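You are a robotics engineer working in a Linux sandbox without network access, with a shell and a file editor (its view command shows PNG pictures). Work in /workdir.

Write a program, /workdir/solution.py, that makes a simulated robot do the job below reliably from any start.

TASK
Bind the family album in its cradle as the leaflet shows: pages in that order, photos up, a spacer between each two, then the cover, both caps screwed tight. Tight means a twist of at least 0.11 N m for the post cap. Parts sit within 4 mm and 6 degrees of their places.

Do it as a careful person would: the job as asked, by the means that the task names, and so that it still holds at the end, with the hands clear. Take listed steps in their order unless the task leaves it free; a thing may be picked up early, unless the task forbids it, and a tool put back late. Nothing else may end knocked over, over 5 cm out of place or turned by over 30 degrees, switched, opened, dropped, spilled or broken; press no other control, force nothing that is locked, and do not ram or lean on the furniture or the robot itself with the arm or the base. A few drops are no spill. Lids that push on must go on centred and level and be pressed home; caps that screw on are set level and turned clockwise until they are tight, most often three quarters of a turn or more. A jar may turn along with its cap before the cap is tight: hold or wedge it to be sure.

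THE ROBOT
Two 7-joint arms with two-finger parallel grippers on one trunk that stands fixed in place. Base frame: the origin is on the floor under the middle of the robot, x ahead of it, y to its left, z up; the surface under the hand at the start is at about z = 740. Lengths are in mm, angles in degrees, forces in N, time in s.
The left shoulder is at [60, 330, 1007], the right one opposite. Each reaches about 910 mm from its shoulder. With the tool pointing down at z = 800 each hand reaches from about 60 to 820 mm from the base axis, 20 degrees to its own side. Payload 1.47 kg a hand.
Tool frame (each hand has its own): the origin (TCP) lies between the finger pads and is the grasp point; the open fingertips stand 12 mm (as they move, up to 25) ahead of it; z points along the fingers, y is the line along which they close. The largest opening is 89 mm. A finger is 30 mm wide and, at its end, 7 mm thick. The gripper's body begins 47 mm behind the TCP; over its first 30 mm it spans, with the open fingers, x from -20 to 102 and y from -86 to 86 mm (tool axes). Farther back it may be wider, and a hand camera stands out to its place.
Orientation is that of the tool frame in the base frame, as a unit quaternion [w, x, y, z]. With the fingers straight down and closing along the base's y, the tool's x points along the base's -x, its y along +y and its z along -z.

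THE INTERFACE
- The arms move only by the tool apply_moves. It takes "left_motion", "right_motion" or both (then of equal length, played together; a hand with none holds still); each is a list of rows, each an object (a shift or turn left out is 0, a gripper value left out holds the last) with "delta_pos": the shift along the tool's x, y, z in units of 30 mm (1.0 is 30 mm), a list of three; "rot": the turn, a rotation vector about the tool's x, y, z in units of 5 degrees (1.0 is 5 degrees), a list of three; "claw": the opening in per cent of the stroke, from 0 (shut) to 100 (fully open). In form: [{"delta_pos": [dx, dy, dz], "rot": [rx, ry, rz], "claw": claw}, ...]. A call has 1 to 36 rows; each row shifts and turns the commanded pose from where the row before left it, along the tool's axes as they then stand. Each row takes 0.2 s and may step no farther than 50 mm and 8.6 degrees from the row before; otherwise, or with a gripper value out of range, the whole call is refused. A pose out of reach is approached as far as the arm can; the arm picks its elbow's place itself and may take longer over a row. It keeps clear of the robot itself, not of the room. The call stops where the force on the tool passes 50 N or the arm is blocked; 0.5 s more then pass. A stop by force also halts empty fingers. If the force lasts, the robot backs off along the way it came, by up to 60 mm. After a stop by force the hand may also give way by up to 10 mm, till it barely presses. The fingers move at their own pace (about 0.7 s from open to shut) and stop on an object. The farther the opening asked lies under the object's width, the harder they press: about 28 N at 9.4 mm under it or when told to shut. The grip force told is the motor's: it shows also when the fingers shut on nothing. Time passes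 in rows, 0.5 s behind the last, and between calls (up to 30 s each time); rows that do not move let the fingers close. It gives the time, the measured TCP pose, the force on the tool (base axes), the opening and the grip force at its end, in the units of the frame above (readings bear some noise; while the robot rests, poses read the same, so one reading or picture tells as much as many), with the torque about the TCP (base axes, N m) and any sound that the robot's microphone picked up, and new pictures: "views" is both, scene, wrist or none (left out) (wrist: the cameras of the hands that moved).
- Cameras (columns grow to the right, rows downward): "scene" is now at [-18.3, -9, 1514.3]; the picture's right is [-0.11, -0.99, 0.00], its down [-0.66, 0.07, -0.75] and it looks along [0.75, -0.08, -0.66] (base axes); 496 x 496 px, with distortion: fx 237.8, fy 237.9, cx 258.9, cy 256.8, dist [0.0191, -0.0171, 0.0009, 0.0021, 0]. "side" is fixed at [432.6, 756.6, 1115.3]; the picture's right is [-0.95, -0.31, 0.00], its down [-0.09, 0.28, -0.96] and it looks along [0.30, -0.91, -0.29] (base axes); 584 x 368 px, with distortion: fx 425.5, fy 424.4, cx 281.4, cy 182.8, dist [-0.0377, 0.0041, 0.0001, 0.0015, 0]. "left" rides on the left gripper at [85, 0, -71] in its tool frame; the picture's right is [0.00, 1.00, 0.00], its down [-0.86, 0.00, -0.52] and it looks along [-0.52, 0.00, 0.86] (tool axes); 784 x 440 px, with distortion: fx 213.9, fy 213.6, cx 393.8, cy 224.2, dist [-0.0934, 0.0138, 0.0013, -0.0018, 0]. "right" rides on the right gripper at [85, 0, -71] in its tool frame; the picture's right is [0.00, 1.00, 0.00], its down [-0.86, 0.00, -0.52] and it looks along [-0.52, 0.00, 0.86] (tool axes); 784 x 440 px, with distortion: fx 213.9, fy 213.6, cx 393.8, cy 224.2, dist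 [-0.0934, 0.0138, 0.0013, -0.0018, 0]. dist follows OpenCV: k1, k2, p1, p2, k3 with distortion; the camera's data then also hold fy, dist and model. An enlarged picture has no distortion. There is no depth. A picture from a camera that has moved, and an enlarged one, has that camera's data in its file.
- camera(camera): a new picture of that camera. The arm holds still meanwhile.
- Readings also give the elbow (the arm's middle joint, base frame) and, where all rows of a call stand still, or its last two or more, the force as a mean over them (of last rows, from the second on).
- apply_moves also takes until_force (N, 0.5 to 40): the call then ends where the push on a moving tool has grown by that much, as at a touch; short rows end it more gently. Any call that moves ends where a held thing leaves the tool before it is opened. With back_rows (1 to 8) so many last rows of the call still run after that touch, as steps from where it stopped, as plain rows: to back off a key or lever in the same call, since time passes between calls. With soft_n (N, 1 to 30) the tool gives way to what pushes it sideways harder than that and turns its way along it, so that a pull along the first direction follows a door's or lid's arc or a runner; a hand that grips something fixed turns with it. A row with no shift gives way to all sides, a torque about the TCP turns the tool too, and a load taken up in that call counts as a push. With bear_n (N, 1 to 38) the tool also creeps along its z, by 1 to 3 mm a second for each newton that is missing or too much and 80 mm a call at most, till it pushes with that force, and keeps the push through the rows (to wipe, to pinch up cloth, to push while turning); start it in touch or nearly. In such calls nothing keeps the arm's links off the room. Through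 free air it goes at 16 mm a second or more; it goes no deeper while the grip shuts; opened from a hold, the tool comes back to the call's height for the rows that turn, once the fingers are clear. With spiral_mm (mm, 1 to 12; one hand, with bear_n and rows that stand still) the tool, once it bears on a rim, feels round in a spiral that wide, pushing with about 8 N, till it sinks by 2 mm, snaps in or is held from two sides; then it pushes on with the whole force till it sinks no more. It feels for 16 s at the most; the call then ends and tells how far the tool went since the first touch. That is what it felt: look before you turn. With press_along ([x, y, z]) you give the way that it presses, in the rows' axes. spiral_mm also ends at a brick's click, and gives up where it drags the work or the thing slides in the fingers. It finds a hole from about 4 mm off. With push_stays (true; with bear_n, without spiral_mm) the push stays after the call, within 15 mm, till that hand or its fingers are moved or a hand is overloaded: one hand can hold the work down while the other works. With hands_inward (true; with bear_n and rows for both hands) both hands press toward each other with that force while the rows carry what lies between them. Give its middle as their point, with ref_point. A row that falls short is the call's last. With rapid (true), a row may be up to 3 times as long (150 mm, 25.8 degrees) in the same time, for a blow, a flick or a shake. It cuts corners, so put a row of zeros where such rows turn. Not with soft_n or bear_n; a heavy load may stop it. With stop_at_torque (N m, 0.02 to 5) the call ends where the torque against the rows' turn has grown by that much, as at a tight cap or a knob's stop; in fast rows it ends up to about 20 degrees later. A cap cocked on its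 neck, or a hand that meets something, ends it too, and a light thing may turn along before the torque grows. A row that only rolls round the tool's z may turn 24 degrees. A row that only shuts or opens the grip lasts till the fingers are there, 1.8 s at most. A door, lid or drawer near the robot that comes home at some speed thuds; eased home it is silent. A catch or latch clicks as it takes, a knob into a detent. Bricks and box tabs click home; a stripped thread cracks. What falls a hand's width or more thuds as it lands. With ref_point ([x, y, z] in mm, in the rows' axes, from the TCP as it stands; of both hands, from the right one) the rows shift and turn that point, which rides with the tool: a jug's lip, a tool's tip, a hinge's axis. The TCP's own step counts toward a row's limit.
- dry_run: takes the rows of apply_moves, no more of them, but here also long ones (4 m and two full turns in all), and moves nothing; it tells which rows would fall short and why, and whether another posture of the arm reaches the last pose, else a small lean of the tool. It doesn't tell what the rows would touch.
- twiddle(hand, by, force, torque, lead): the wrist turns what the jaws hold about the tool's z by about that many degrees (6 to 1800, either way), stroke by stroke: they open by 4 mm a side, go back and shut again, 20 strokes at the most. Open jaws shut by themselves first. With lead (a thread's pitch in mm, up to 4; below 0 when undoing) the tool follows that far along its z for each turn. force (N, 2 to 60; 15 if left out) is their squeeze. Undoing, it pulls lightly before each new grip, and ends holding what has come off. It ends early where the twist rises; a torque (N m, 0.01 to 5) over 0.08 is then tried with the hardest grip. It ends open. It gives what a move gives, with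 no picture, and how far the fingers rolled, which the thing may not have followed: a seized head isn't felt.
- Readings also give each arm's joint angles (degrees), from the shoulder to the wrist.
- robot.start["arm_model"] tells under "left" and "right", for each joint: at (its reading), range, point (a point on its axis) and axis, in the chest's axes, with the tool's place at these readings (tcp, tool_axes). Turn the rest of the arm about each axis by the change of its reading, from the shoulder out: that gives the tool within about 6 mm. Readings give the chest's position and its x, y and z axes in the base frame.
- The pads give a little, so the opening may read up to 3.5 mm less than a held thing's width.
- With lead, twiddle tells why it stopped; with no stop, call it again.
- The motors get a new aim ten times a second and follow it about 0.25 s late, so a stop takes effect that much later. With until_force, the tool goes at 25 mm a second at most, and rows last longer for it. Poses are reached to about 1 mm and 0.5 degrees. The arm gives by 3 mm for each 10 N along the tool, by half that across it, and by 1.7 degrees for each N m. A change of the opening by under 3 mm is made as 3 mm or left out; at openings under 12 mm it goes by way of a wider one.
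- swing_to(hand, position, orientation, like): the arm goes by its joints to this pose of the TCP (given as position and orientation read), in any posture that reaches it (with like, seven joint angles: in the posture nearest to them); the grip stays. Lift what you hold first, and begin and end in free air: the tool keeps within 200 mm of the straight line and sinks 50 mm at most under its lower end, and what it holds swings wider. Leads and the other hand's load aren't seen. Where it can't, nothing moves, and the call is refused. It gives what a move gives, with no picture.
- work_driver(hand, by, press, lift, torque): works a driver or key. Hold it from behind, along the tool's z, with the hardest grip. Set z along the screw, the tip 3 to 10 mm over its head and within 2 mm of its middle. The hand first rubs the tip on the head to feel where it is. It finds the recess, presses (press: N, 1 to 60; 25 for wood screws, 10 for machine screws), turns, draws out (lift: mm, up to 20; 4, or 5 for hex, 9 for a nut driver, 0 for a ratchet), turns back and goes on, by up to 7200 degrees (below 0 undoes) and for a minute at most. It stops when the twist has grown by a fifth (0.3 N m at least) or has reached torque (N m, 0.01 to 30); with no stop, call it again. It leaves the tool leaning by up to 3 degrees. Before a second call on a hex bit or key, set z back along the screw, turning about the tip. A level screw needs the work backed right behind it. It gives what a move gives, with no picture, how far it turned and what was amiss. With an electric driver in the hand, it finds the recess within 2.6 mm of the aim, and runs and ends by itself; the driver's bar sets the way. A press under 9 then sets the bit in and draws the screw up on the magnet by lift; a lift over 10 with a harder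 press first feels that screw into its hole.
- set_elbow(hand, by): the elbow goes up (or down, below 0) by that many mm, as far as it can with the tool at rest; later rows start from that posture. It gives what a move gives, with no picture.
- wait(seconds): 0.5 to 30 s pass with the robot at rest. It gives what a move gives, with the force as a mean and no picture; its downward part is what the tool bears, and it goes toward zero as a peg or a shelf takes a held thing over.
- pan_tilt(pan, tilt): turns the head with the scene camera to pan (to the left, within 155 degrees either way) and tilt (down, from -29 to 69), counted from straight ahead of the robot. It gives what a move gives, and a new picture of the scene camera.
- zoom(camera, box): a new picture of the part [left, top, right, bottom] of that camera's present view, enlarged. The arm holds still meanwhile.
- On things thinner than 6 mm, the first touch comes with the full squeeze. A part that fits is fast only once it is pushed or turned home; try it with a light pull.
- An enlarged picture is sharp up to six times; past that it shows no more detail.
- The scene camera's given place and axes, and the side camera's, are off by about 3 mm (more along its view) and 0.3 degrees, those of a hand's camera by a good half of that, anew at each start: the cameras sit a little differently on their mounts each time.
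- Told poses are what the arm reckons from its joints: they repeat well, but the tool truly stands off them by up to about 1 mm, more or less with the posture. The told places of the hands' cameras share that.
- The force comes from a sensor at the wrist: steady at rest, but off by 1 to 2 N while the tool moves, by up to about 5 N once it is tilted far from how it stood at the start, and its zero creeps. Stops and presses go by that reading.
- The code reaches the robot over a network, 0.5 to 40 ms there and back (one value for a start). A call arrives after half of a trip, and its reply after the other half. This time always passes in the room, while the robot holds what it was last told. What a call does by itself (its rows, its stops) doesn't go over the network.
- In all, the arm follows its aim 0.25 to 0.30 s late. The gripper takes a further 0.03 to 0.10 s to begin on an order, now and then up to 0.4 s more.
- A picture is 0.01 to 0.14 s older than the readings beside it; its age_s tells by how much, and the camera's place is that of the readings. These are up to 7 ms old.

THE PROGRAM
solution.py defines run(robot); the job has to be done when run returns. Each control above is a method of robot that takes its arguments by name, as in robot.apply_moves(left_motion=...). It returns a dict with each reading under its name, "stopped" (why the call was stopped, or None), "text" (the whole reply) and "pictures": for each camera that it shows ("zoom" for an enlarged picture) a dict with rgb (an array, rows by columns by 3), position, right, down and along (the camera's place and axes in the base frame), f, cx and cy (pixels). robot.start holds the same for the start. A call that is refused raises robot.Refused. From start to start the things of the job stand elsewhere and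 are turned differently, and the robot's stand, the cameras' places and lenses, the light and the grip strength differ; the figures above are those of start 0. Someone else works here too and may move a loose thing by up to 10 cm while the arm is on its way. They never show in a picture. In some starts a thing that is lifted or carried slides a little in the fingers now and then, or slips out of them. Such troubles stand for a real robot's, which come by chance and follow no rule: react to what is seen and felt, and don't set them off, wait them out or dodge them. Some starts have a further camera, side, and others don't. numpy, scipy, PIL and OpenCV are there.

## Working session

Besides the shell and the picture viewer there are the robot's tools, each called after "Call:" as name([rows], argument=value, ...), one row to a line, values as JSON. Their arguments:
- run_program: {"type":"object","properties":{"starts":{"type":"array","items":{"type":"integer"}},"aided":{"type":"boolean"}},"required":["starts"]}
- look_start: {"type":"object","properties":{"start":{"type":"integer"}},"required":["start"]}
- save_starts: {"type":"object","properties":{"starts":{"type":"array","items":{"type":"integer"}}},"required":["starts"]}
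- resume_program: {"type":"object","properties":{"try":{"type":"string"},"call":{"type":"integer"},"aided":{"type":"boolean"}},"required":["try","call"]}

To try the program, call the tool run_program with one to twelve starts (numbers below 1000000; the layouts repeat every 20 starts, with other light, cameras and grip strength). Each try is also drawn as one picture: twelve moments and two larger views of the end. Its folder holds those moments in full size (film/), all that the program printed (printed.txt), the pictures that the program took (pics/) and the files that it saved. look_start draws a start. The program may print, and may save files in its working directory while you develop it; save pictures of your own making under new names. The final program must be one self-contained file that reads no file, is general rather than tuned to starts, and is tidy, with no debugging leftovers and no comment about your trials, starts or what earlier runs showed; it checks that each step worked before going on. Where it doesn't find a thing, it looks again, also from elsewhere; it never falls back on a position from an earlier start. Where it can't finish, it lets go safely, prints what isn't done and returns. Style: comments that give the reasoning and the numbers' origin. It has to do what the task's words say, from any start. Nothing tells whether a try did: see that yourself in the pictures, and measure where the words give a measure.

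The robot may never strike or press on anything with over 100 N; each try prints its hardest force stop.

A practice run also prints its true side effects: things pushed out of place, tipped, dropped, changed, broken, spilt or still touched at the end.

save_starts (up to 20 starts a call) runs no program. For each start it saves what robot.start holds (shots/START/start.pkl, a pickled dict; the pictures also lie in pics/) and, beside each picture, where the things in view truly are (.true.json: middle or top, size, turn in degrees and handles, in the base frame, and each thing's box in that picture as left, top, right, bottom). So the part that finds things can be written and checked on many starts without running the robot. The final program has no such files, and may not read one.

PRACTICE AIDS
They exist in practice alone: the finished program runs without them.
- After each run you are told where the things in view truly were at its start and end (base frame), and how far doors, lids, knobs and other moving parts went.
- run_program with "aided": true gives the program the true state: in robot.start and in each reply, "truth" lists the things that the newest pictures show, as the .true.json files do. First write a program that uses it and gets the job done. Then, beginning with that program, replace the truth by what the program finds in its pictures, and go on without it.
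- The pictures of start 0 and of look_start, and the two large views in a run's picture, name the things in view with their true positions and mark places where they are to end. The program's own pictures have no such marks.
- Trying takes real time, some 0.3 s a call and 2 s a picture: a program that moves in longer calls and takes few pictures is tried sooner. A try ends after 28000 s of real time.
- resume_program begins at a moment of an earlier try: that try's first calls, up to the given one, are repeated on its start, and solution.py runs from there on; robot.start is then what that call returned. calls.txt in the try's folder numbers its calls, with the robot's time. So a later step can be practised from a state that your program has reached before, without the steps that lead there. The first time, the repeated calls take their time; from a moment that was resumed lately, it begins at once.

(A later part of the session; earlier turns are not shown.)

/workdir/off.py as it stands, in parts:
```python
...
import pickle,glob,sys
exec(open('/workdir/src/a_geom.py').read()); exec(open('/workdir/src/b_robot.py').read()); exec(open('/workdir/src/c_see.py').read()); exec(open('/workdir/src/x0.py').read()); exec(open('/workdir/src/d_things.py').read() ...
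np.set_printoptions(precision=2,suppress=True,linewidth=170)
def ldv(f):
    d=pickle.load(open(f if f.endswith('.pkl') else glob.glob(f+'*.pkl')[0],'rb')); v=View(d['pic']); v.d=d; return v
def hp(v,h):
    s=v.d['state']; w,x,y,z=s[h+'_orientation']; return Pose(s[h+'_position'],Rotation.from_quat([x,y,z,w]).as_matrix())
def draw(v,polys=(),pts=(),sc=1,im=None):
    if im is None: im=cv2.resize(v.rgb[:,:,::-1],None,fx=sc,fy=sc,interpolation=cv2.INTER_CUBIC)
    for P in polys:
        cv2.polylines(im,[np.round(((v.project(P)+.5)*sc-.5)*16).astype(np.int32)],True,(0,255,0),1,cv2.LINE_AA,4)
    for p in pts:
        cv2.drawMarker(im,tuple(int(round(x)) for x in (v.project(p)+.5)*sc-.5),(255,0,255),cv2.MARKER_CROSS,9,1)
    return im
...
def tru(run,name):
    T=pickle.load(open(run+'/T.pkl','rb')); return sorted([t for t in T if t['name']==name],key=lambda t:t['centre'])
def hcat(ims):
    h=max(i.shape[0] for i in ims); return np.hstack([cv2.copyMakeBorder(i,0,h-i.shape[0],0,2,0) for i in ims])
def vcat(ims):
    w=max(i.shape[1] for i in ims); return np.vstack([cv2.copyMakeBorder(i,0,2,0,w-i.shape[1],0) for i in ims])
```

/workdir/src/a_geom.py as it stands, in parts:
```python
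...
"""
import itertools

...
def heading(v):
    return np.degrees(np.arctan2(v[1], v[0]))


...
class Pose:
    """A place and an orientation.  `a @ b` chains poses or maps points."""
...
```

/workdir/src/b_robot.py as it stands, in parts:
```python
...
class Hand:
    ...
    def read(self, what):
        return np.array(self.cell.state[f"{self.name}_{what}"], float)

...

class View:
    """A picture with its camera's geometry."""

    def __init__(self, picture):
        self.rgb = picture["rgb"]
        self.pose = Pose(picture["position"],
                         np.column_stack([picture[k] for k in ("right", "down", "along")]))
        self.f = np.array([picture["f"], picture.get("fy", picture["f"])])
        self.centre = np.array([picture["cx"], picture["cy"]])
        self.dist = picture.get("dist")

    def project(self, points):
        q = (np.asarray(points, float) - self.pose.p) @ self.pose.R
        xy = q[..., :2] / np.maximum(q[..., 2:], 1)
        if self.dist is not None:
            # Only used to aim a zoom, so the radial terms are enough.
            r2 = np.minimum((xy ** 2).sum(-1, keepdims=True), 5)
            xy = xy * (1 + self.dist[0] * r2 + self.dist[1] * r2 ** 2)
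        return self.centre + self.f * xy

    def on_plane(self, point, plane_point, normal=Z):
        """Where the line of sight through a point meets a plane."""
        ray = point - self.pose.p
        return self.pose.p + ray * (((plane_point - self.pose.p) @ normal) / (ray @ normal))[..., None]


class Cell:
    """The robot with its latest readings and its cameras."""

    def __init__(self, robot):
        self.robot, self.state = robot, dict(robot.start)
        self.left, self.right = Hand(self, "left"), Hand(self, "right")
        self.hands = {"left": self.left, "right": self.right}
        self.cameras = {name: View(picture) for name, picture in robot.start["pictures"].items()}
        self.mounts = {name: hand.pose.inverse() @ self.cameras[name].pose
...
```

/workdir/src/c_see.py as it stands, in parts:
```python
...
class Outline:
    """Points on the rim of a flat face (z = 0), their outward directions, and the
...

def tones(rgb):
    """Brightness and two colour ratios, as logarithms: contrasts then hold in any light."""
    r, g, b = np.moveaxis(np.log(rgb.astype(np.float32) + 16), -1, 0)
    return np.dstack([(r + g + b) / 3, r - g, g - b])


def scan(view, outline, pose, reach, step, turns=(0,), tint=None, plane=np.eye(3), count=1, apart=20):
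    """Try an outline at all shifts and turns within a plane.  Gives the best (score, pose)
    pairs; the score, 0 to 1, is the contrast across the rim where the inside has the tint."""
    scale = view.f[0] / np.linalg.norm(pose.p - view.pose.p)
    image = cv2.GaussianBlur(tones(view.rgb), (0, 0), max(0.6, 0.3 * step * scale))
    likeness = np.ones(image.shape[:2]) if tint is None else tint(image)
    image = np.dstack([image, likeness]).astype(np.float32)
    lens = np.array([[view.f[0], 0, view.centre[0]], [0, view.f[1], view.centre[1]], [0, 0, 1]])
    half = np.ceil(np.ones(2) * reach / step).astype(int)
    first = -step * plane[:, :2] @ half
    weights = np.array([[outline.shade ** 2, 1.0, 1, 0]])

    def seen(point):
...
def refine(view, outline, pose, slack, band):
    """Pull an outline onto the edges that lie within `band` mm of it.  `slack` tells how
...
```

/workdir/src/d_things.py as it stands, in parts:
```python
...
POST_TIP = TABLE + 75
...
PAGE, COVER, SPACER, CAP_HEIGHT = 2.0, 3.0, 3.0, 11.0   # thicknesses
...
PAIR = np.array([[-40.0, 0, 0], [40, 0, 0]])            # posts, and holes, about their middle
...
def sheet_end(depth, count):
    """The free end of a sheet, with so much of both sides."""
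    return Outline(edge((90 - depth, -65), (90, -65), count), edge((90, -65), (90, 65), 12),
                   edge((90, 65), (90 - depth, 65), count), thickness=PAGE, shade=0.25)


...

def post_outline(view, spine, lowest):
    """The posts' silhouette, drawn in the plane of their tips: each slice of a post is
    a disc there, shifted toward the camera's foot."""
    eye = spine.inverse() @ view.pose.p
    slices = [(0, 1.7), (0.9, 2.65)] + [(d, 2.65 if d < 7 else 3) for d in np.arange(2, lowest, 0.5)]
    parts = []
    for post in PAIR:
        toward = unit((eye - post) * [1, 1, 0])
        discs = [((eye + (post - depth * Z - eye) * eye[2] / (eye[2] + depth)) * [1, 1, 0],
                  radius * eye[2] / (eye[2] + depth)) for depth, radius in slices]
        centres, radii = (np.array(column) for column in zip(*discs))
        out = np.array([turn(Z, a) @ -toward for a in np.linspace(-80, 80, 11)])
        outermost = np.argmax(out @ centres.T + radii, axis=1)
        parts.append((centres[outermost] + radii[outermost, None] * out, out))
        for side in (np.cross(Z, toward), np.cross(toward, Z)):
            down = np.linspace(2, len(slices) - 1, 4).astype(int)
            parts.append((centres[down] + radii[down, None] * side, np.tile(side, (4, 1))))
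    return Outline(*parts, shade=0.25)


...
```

View /workdir/v/a.png

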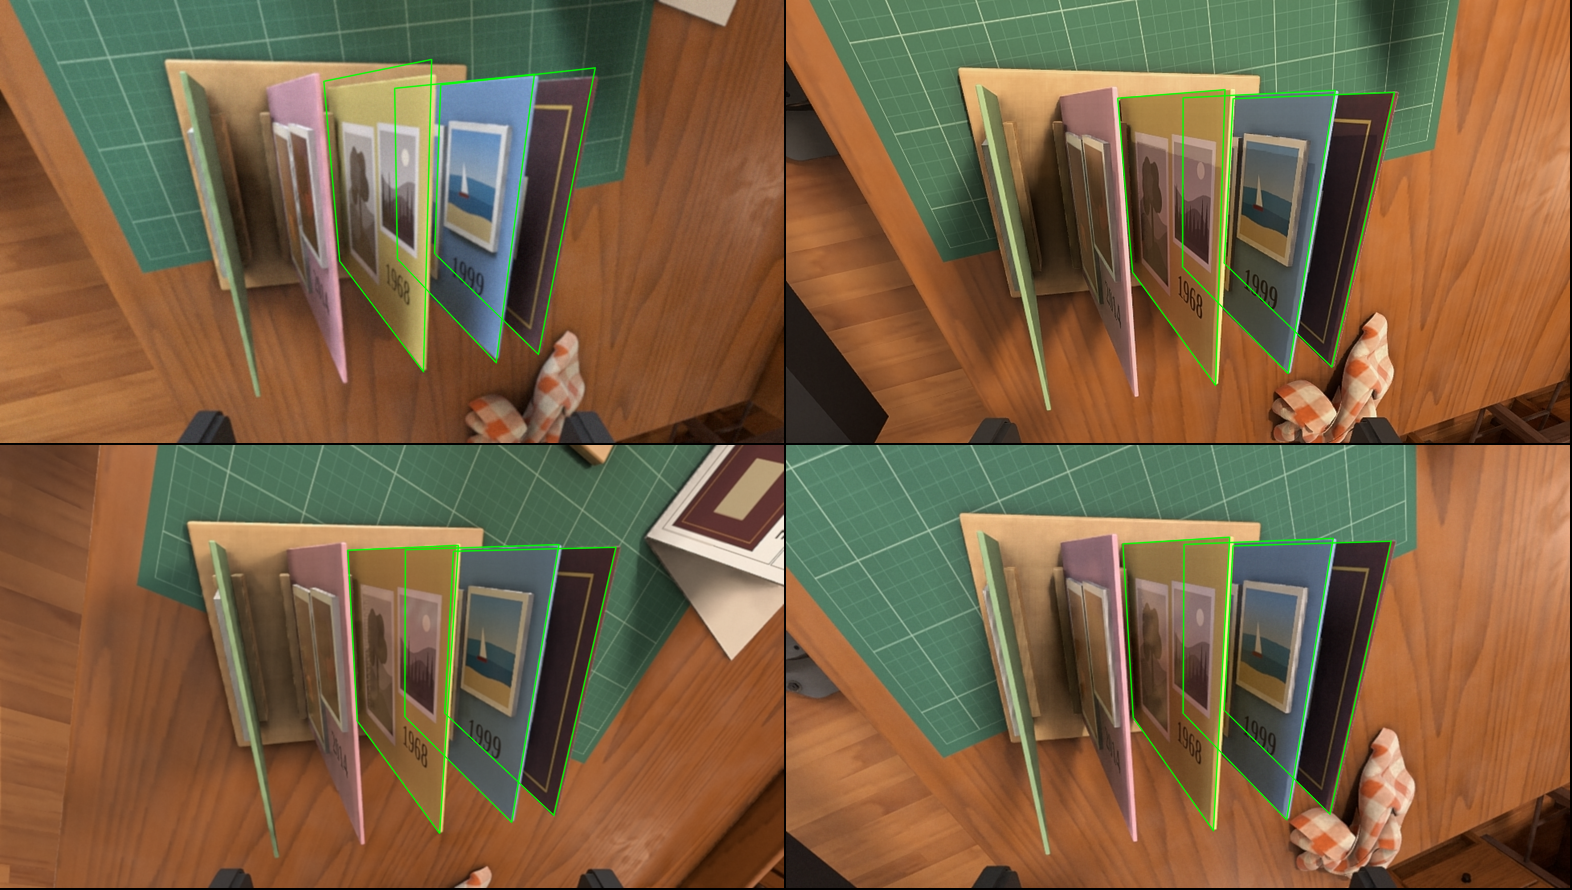

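```bash
cd /workdir; python t4.py >/dev/null; cp v/a.png v/b.png
```

```text
(no output)
```

View /workdir/v/b.png

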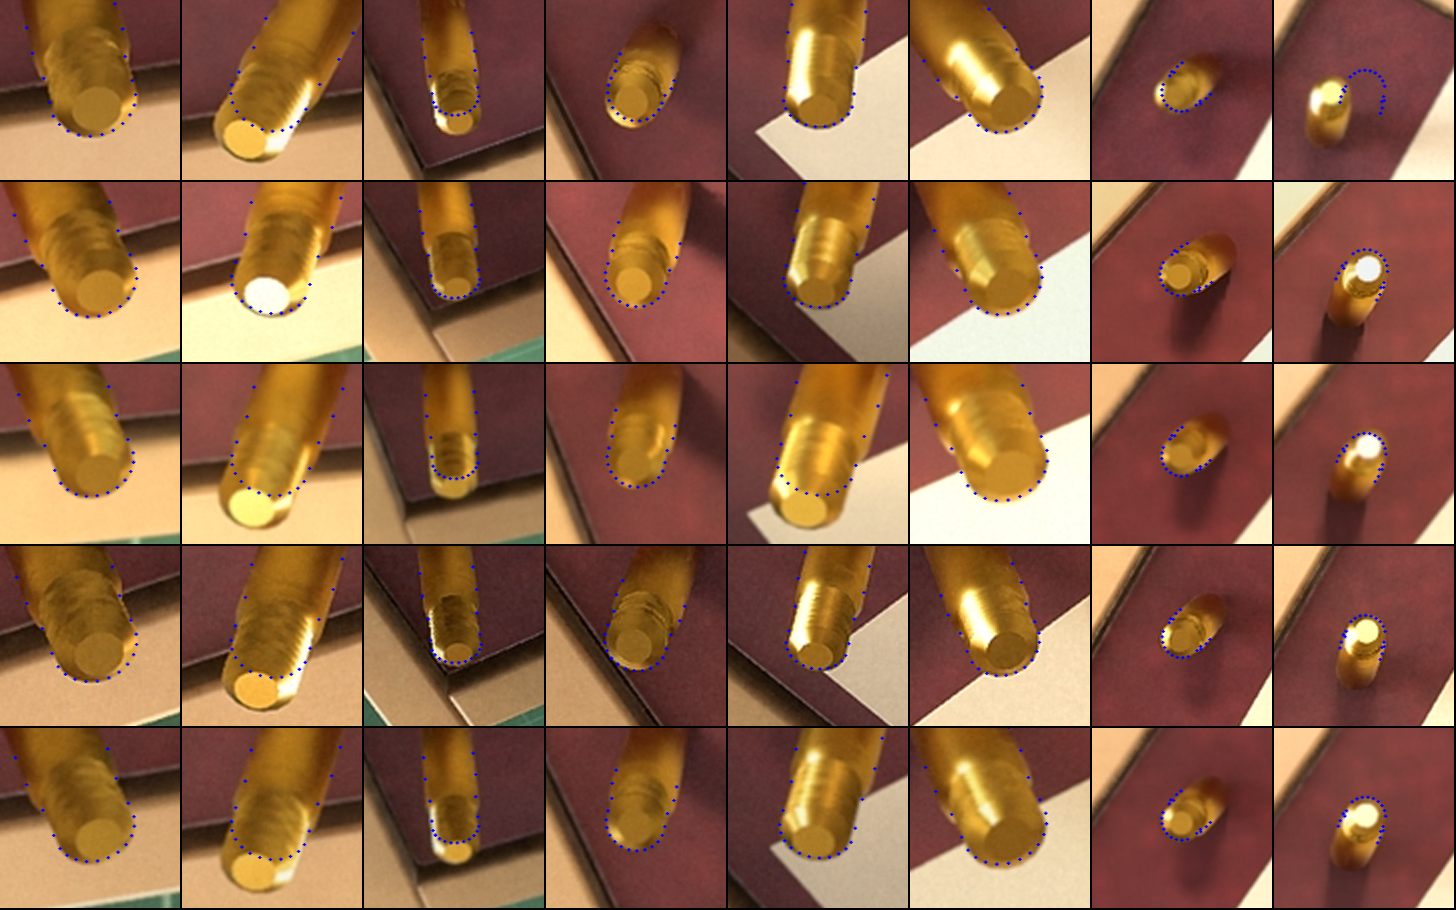

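```bash
cd /workdir; python - <<'E'
s=open('src/c_see.py').read()
a=s.index('def tones'); b=s.index('def scan')
tn=s[a:b]; s=s[:a]+s[b:]
s=s.replace('tones(view.rgb)','view.tones').replace("view.f[0] / np.linalg.norm(pose.p - view.pose.p)","view.scale(pose.p)")
open('src/c_see.py','w').write(s)
s=open('src/b_robot.py').read()
s=s.replace('class View:',tn+'class View:').replace('''        self.rgb = picture["rgb"]
''','''        self.rgb = picture["rgb"]
        self.tones = tones(self.rgb)
''')
a=s.index('    def on_plane'); b=s.index('class Cell')
s=s[:a]+'''    def scale(self, point):
        """Pixels to the mm at a point."""
        return self.f[0] / max((point - self.pose.p) @ self.pose.R[:, 2], 1)


'''+s[b:]
open('src/b_robot.py','w').write(s)
s=open('src/a_geom.py').read()
s=s.replace('import itertools','import copy\nimport itertools')
open('src/a_geom.py','w').write(s)
s=open('src/d_things.py').read()
s=s.replace('tones(view.rgb)','view.tones').replace("    return Outline(*parts, shade=0.25)","    return Outline(*parts)").replace("thickness=PAGE, shade=0.25","thickness=PAGE, shade=0.6")
s=s.replace('def post_outline','''def brass_only(view, point, size):
    """The view with small brass things white and all else black.  Brass is yellower
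    than any page, or else glints; both count from the surroundings' median colour."""
    around = tones(cv2.medianBlur(view.rgb, min(2 * int(size * view.scale(point) / 2) + 1, 201)))
    lead = view.tones - around
    yellow = lead[..., 2] / np.maximum(0.9 - around[..., 2], 0.3)
    glint = lead[..., 0] / np.clip(5.5 - around[..., 0], 0.25, 0.7)
    share = np.clip((np.maximum(yellow, 0) + np.maximum(glint, 0) - 0.2) / 0.6, 0, 1)
    bare = copy.copy(view)
    bare.tones = share[..., None] * np.float32([0.5, 0, 0])
    return bare


def post_outline''')
s+='''

def find_posts(view, guess, reach, stack_top):
    """The posts' frame (at their tips, x from the near to the far one), or None."""
    view, visible = brass_only(view, guess.p, 18), min(POST_TIP - stack_top, 12)
    for reach, step, turns in ((reach, 1.2, reach / 3), (2, 0.5, 1.5)):
        score, guess = scan(view, post_outline(view, guess, visible), guess, reach, step,
                            np.arange(-turns, turns + 0.1, step), lambda image: 2 * image[..., 0])[0]
    pose, share = refine(view, post_outline(view, guess, visible), guess, (2, 2, 2, 0, 0, 2), 0.8)
    DBG(score, share)
    return pose if score > 0.4 and share > 0.6 else None
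'''
open('src/d_things.py','w').write(s)
E
echo "def DBG(*a): print('[%s]'%' '.join('%.2f'%x for x in a),end='')" >> off.py
cat > t4.py <<'E'
from off import *
ims=[]
for r in sorted(glob.glob('runs/013_*')):
    C=np.array(tru(r,'album back')[0]['centre'])+[0,78,15]; A=[];b=[];row=[]
    print(r[-2:],end=' ')
    for k in ('009','010','011','014'):
        v=ldv(r+'/'+k); p=find_posts(v,Pose(C),12,788)
        if p is None: continue
        print(p.p-C,'%.1f'%heading(p.R[:,0]),end='|')
        if k!='014': A.append(np.c_[np.eye(3),-hp(v,'left').R]); b.append(p.p-C)
        o=post_outline(v,p,12); im=draw(v,sc=2)
        for x in (v.project(p@o.rim)+.5)*2-.5: cv2.circle(im,tuple(np.round(x*16).astype(int)),16,(255,0,0),-1,cv2.LINE_AA,4)
        im=cv2.copyMakeBorder(im,70,70,70,70,0)
        for x in np.round(v.project(p@PAIR-2*Z)*2).astype(int): row.append(im[x[1]:x[1]+140,x[0]:x[0]+140])
    A=np.vstack(A+[[0,0,10,0,0,0]]); b=np.r_[np.ravel(b),0]; x=np.linalg.lstsq(A,b)[0]
    print('\n     p',x[:3],'delta',x[3:],'res',(A@x-b)[:9]); ims.append(hcat(row))
cv2.imwrite('v/a.png',vcat(ims[:5]))
E
python t4.py
```

```text
20 [0.52 0.76][-2.   -4.49  3.79] 0.1|[0.68 1.00][ 1.9  -2.38  3.55] 0.1|[0.64 0.79][2.12 2.13 1.43] -0.9|[0.51 1.00][-4.06  3.83 -4.9 ] -0.4|
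     p [-0.49 -0.86  0.  ] delta [-3.68 -0.46  2.76] res [-0.06  0.27 -1.02  0.54 -0.23 -0.42 -0.48 -0.04  1.44]
22 [0.47 0.74][-1.21 -1.48 -0.51] 1.2|[0.74 1.00][ 0.76 -1.13 -0.93] 0.0|[0.73 1.00][ 2.15  0.78 -0.37] -0.1|[0.79 0.97][-0.94 -0.69  0.44] 0.1|
     p [ 0.12  0.09 -0.  ] delta [-1.6  -0.93 -0.6 ] res [-0.03  0.32 -0.1   0.36 -0.34  0.33 -0.32  0.02 -0.23]
24 [0.47 0.66][ 0.24 -2.25  1.19] 1.6|[0.69 1.00][1.3  0.52 2.64] 0.0|[0.61 1.00][-0.36  2.4   2.57] 0.1|[0.78 1.00][ 3.27 -1.83  0.75] -0.1|
     p [-0.61  0.06 -0.  ] delta [-2.03  0.98  2.14] res [-0.11  0.18  0.94  0.31 -0.1  -0.5  -0.2  -0.08 -0.44]
25 [0.47 0.74][ 1.82 -0.25  1.33] 0.8|[0.77 1.00][0.16 1.76 1.21] -0.1|[0.64 1.00][-1.04  0.19  2.12] -0.2|[0.73 1.00][ 1.94 -0.77  1.99] -0.1|
     p [ 0.25 -0.15 -0.  ] delta [0.71 1.42 1.55] res [ 0.03  0.25  0.22  0.21 -0.32  0.35 -0.24  0.07 -0.57]
28 [0.45 0.63][-1.7   1.19  1.62] 0.8|[0.70 1.00][-1.58 -0.81  2.52] -0.1|[0.62 1.00][ 0.94 -0.48  2.03] -0.2|[0.76 1.00][ 1.33 -2.   -0.48] -0.2|
     p [-0.35  0.58  0.  ] delta [ 0.41 -1.62  2.05] res [-0.15  0.1   0.44  0.27  0.03 -0.46 -0.12 -0.13  0.02]
32 [0.40 0.63][0.73 1.00][-0.    0.97 -1.56] -0.1|[0.57 1.00][ 0.16  0.48 -0.7 ] 0.1|[0.70 1.00][-0.59 -0.16 -1.22] -0.2|
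     p [0.37 0.82 0.  ] delta [ 0.4   0.01 -1.13] res [-0.    0.    0.43  0.   -0.   -0.43  0.  ]
33 [0.38 0.58][0.66 1.00][-1.82  2.83 -2.74] -0.2|[0.56 0.82][-3.57  0.52  1.68] 1.6|[0.62 1.00][-1.23 -1.02  4.01] -0.3|
     p [-1.32  0.64  0.  ] delta [ 1.09  1.98 -0.52] res [ 0.    0.    2.21 -0.   -0.   -2.21  0.  ]
36 [0.52 0.74][ 0.03 -1.72  1.06] 1.1|[0.83 1.00][ 0.88 -0.22  0.7 ] -0.0|[0.73 1.00][1.4  1.27 0.91] -0.1|[0.79 1.00][-4.23  2.8   0.06] 0.3|
     p [ 0.2   0.03 -0.  ] delta [-1.38  0.14  0.89] res [-0.16  0.4  -0.17  0.58 -0.31  0.19 -0.42 -0.09 -0.02]
```

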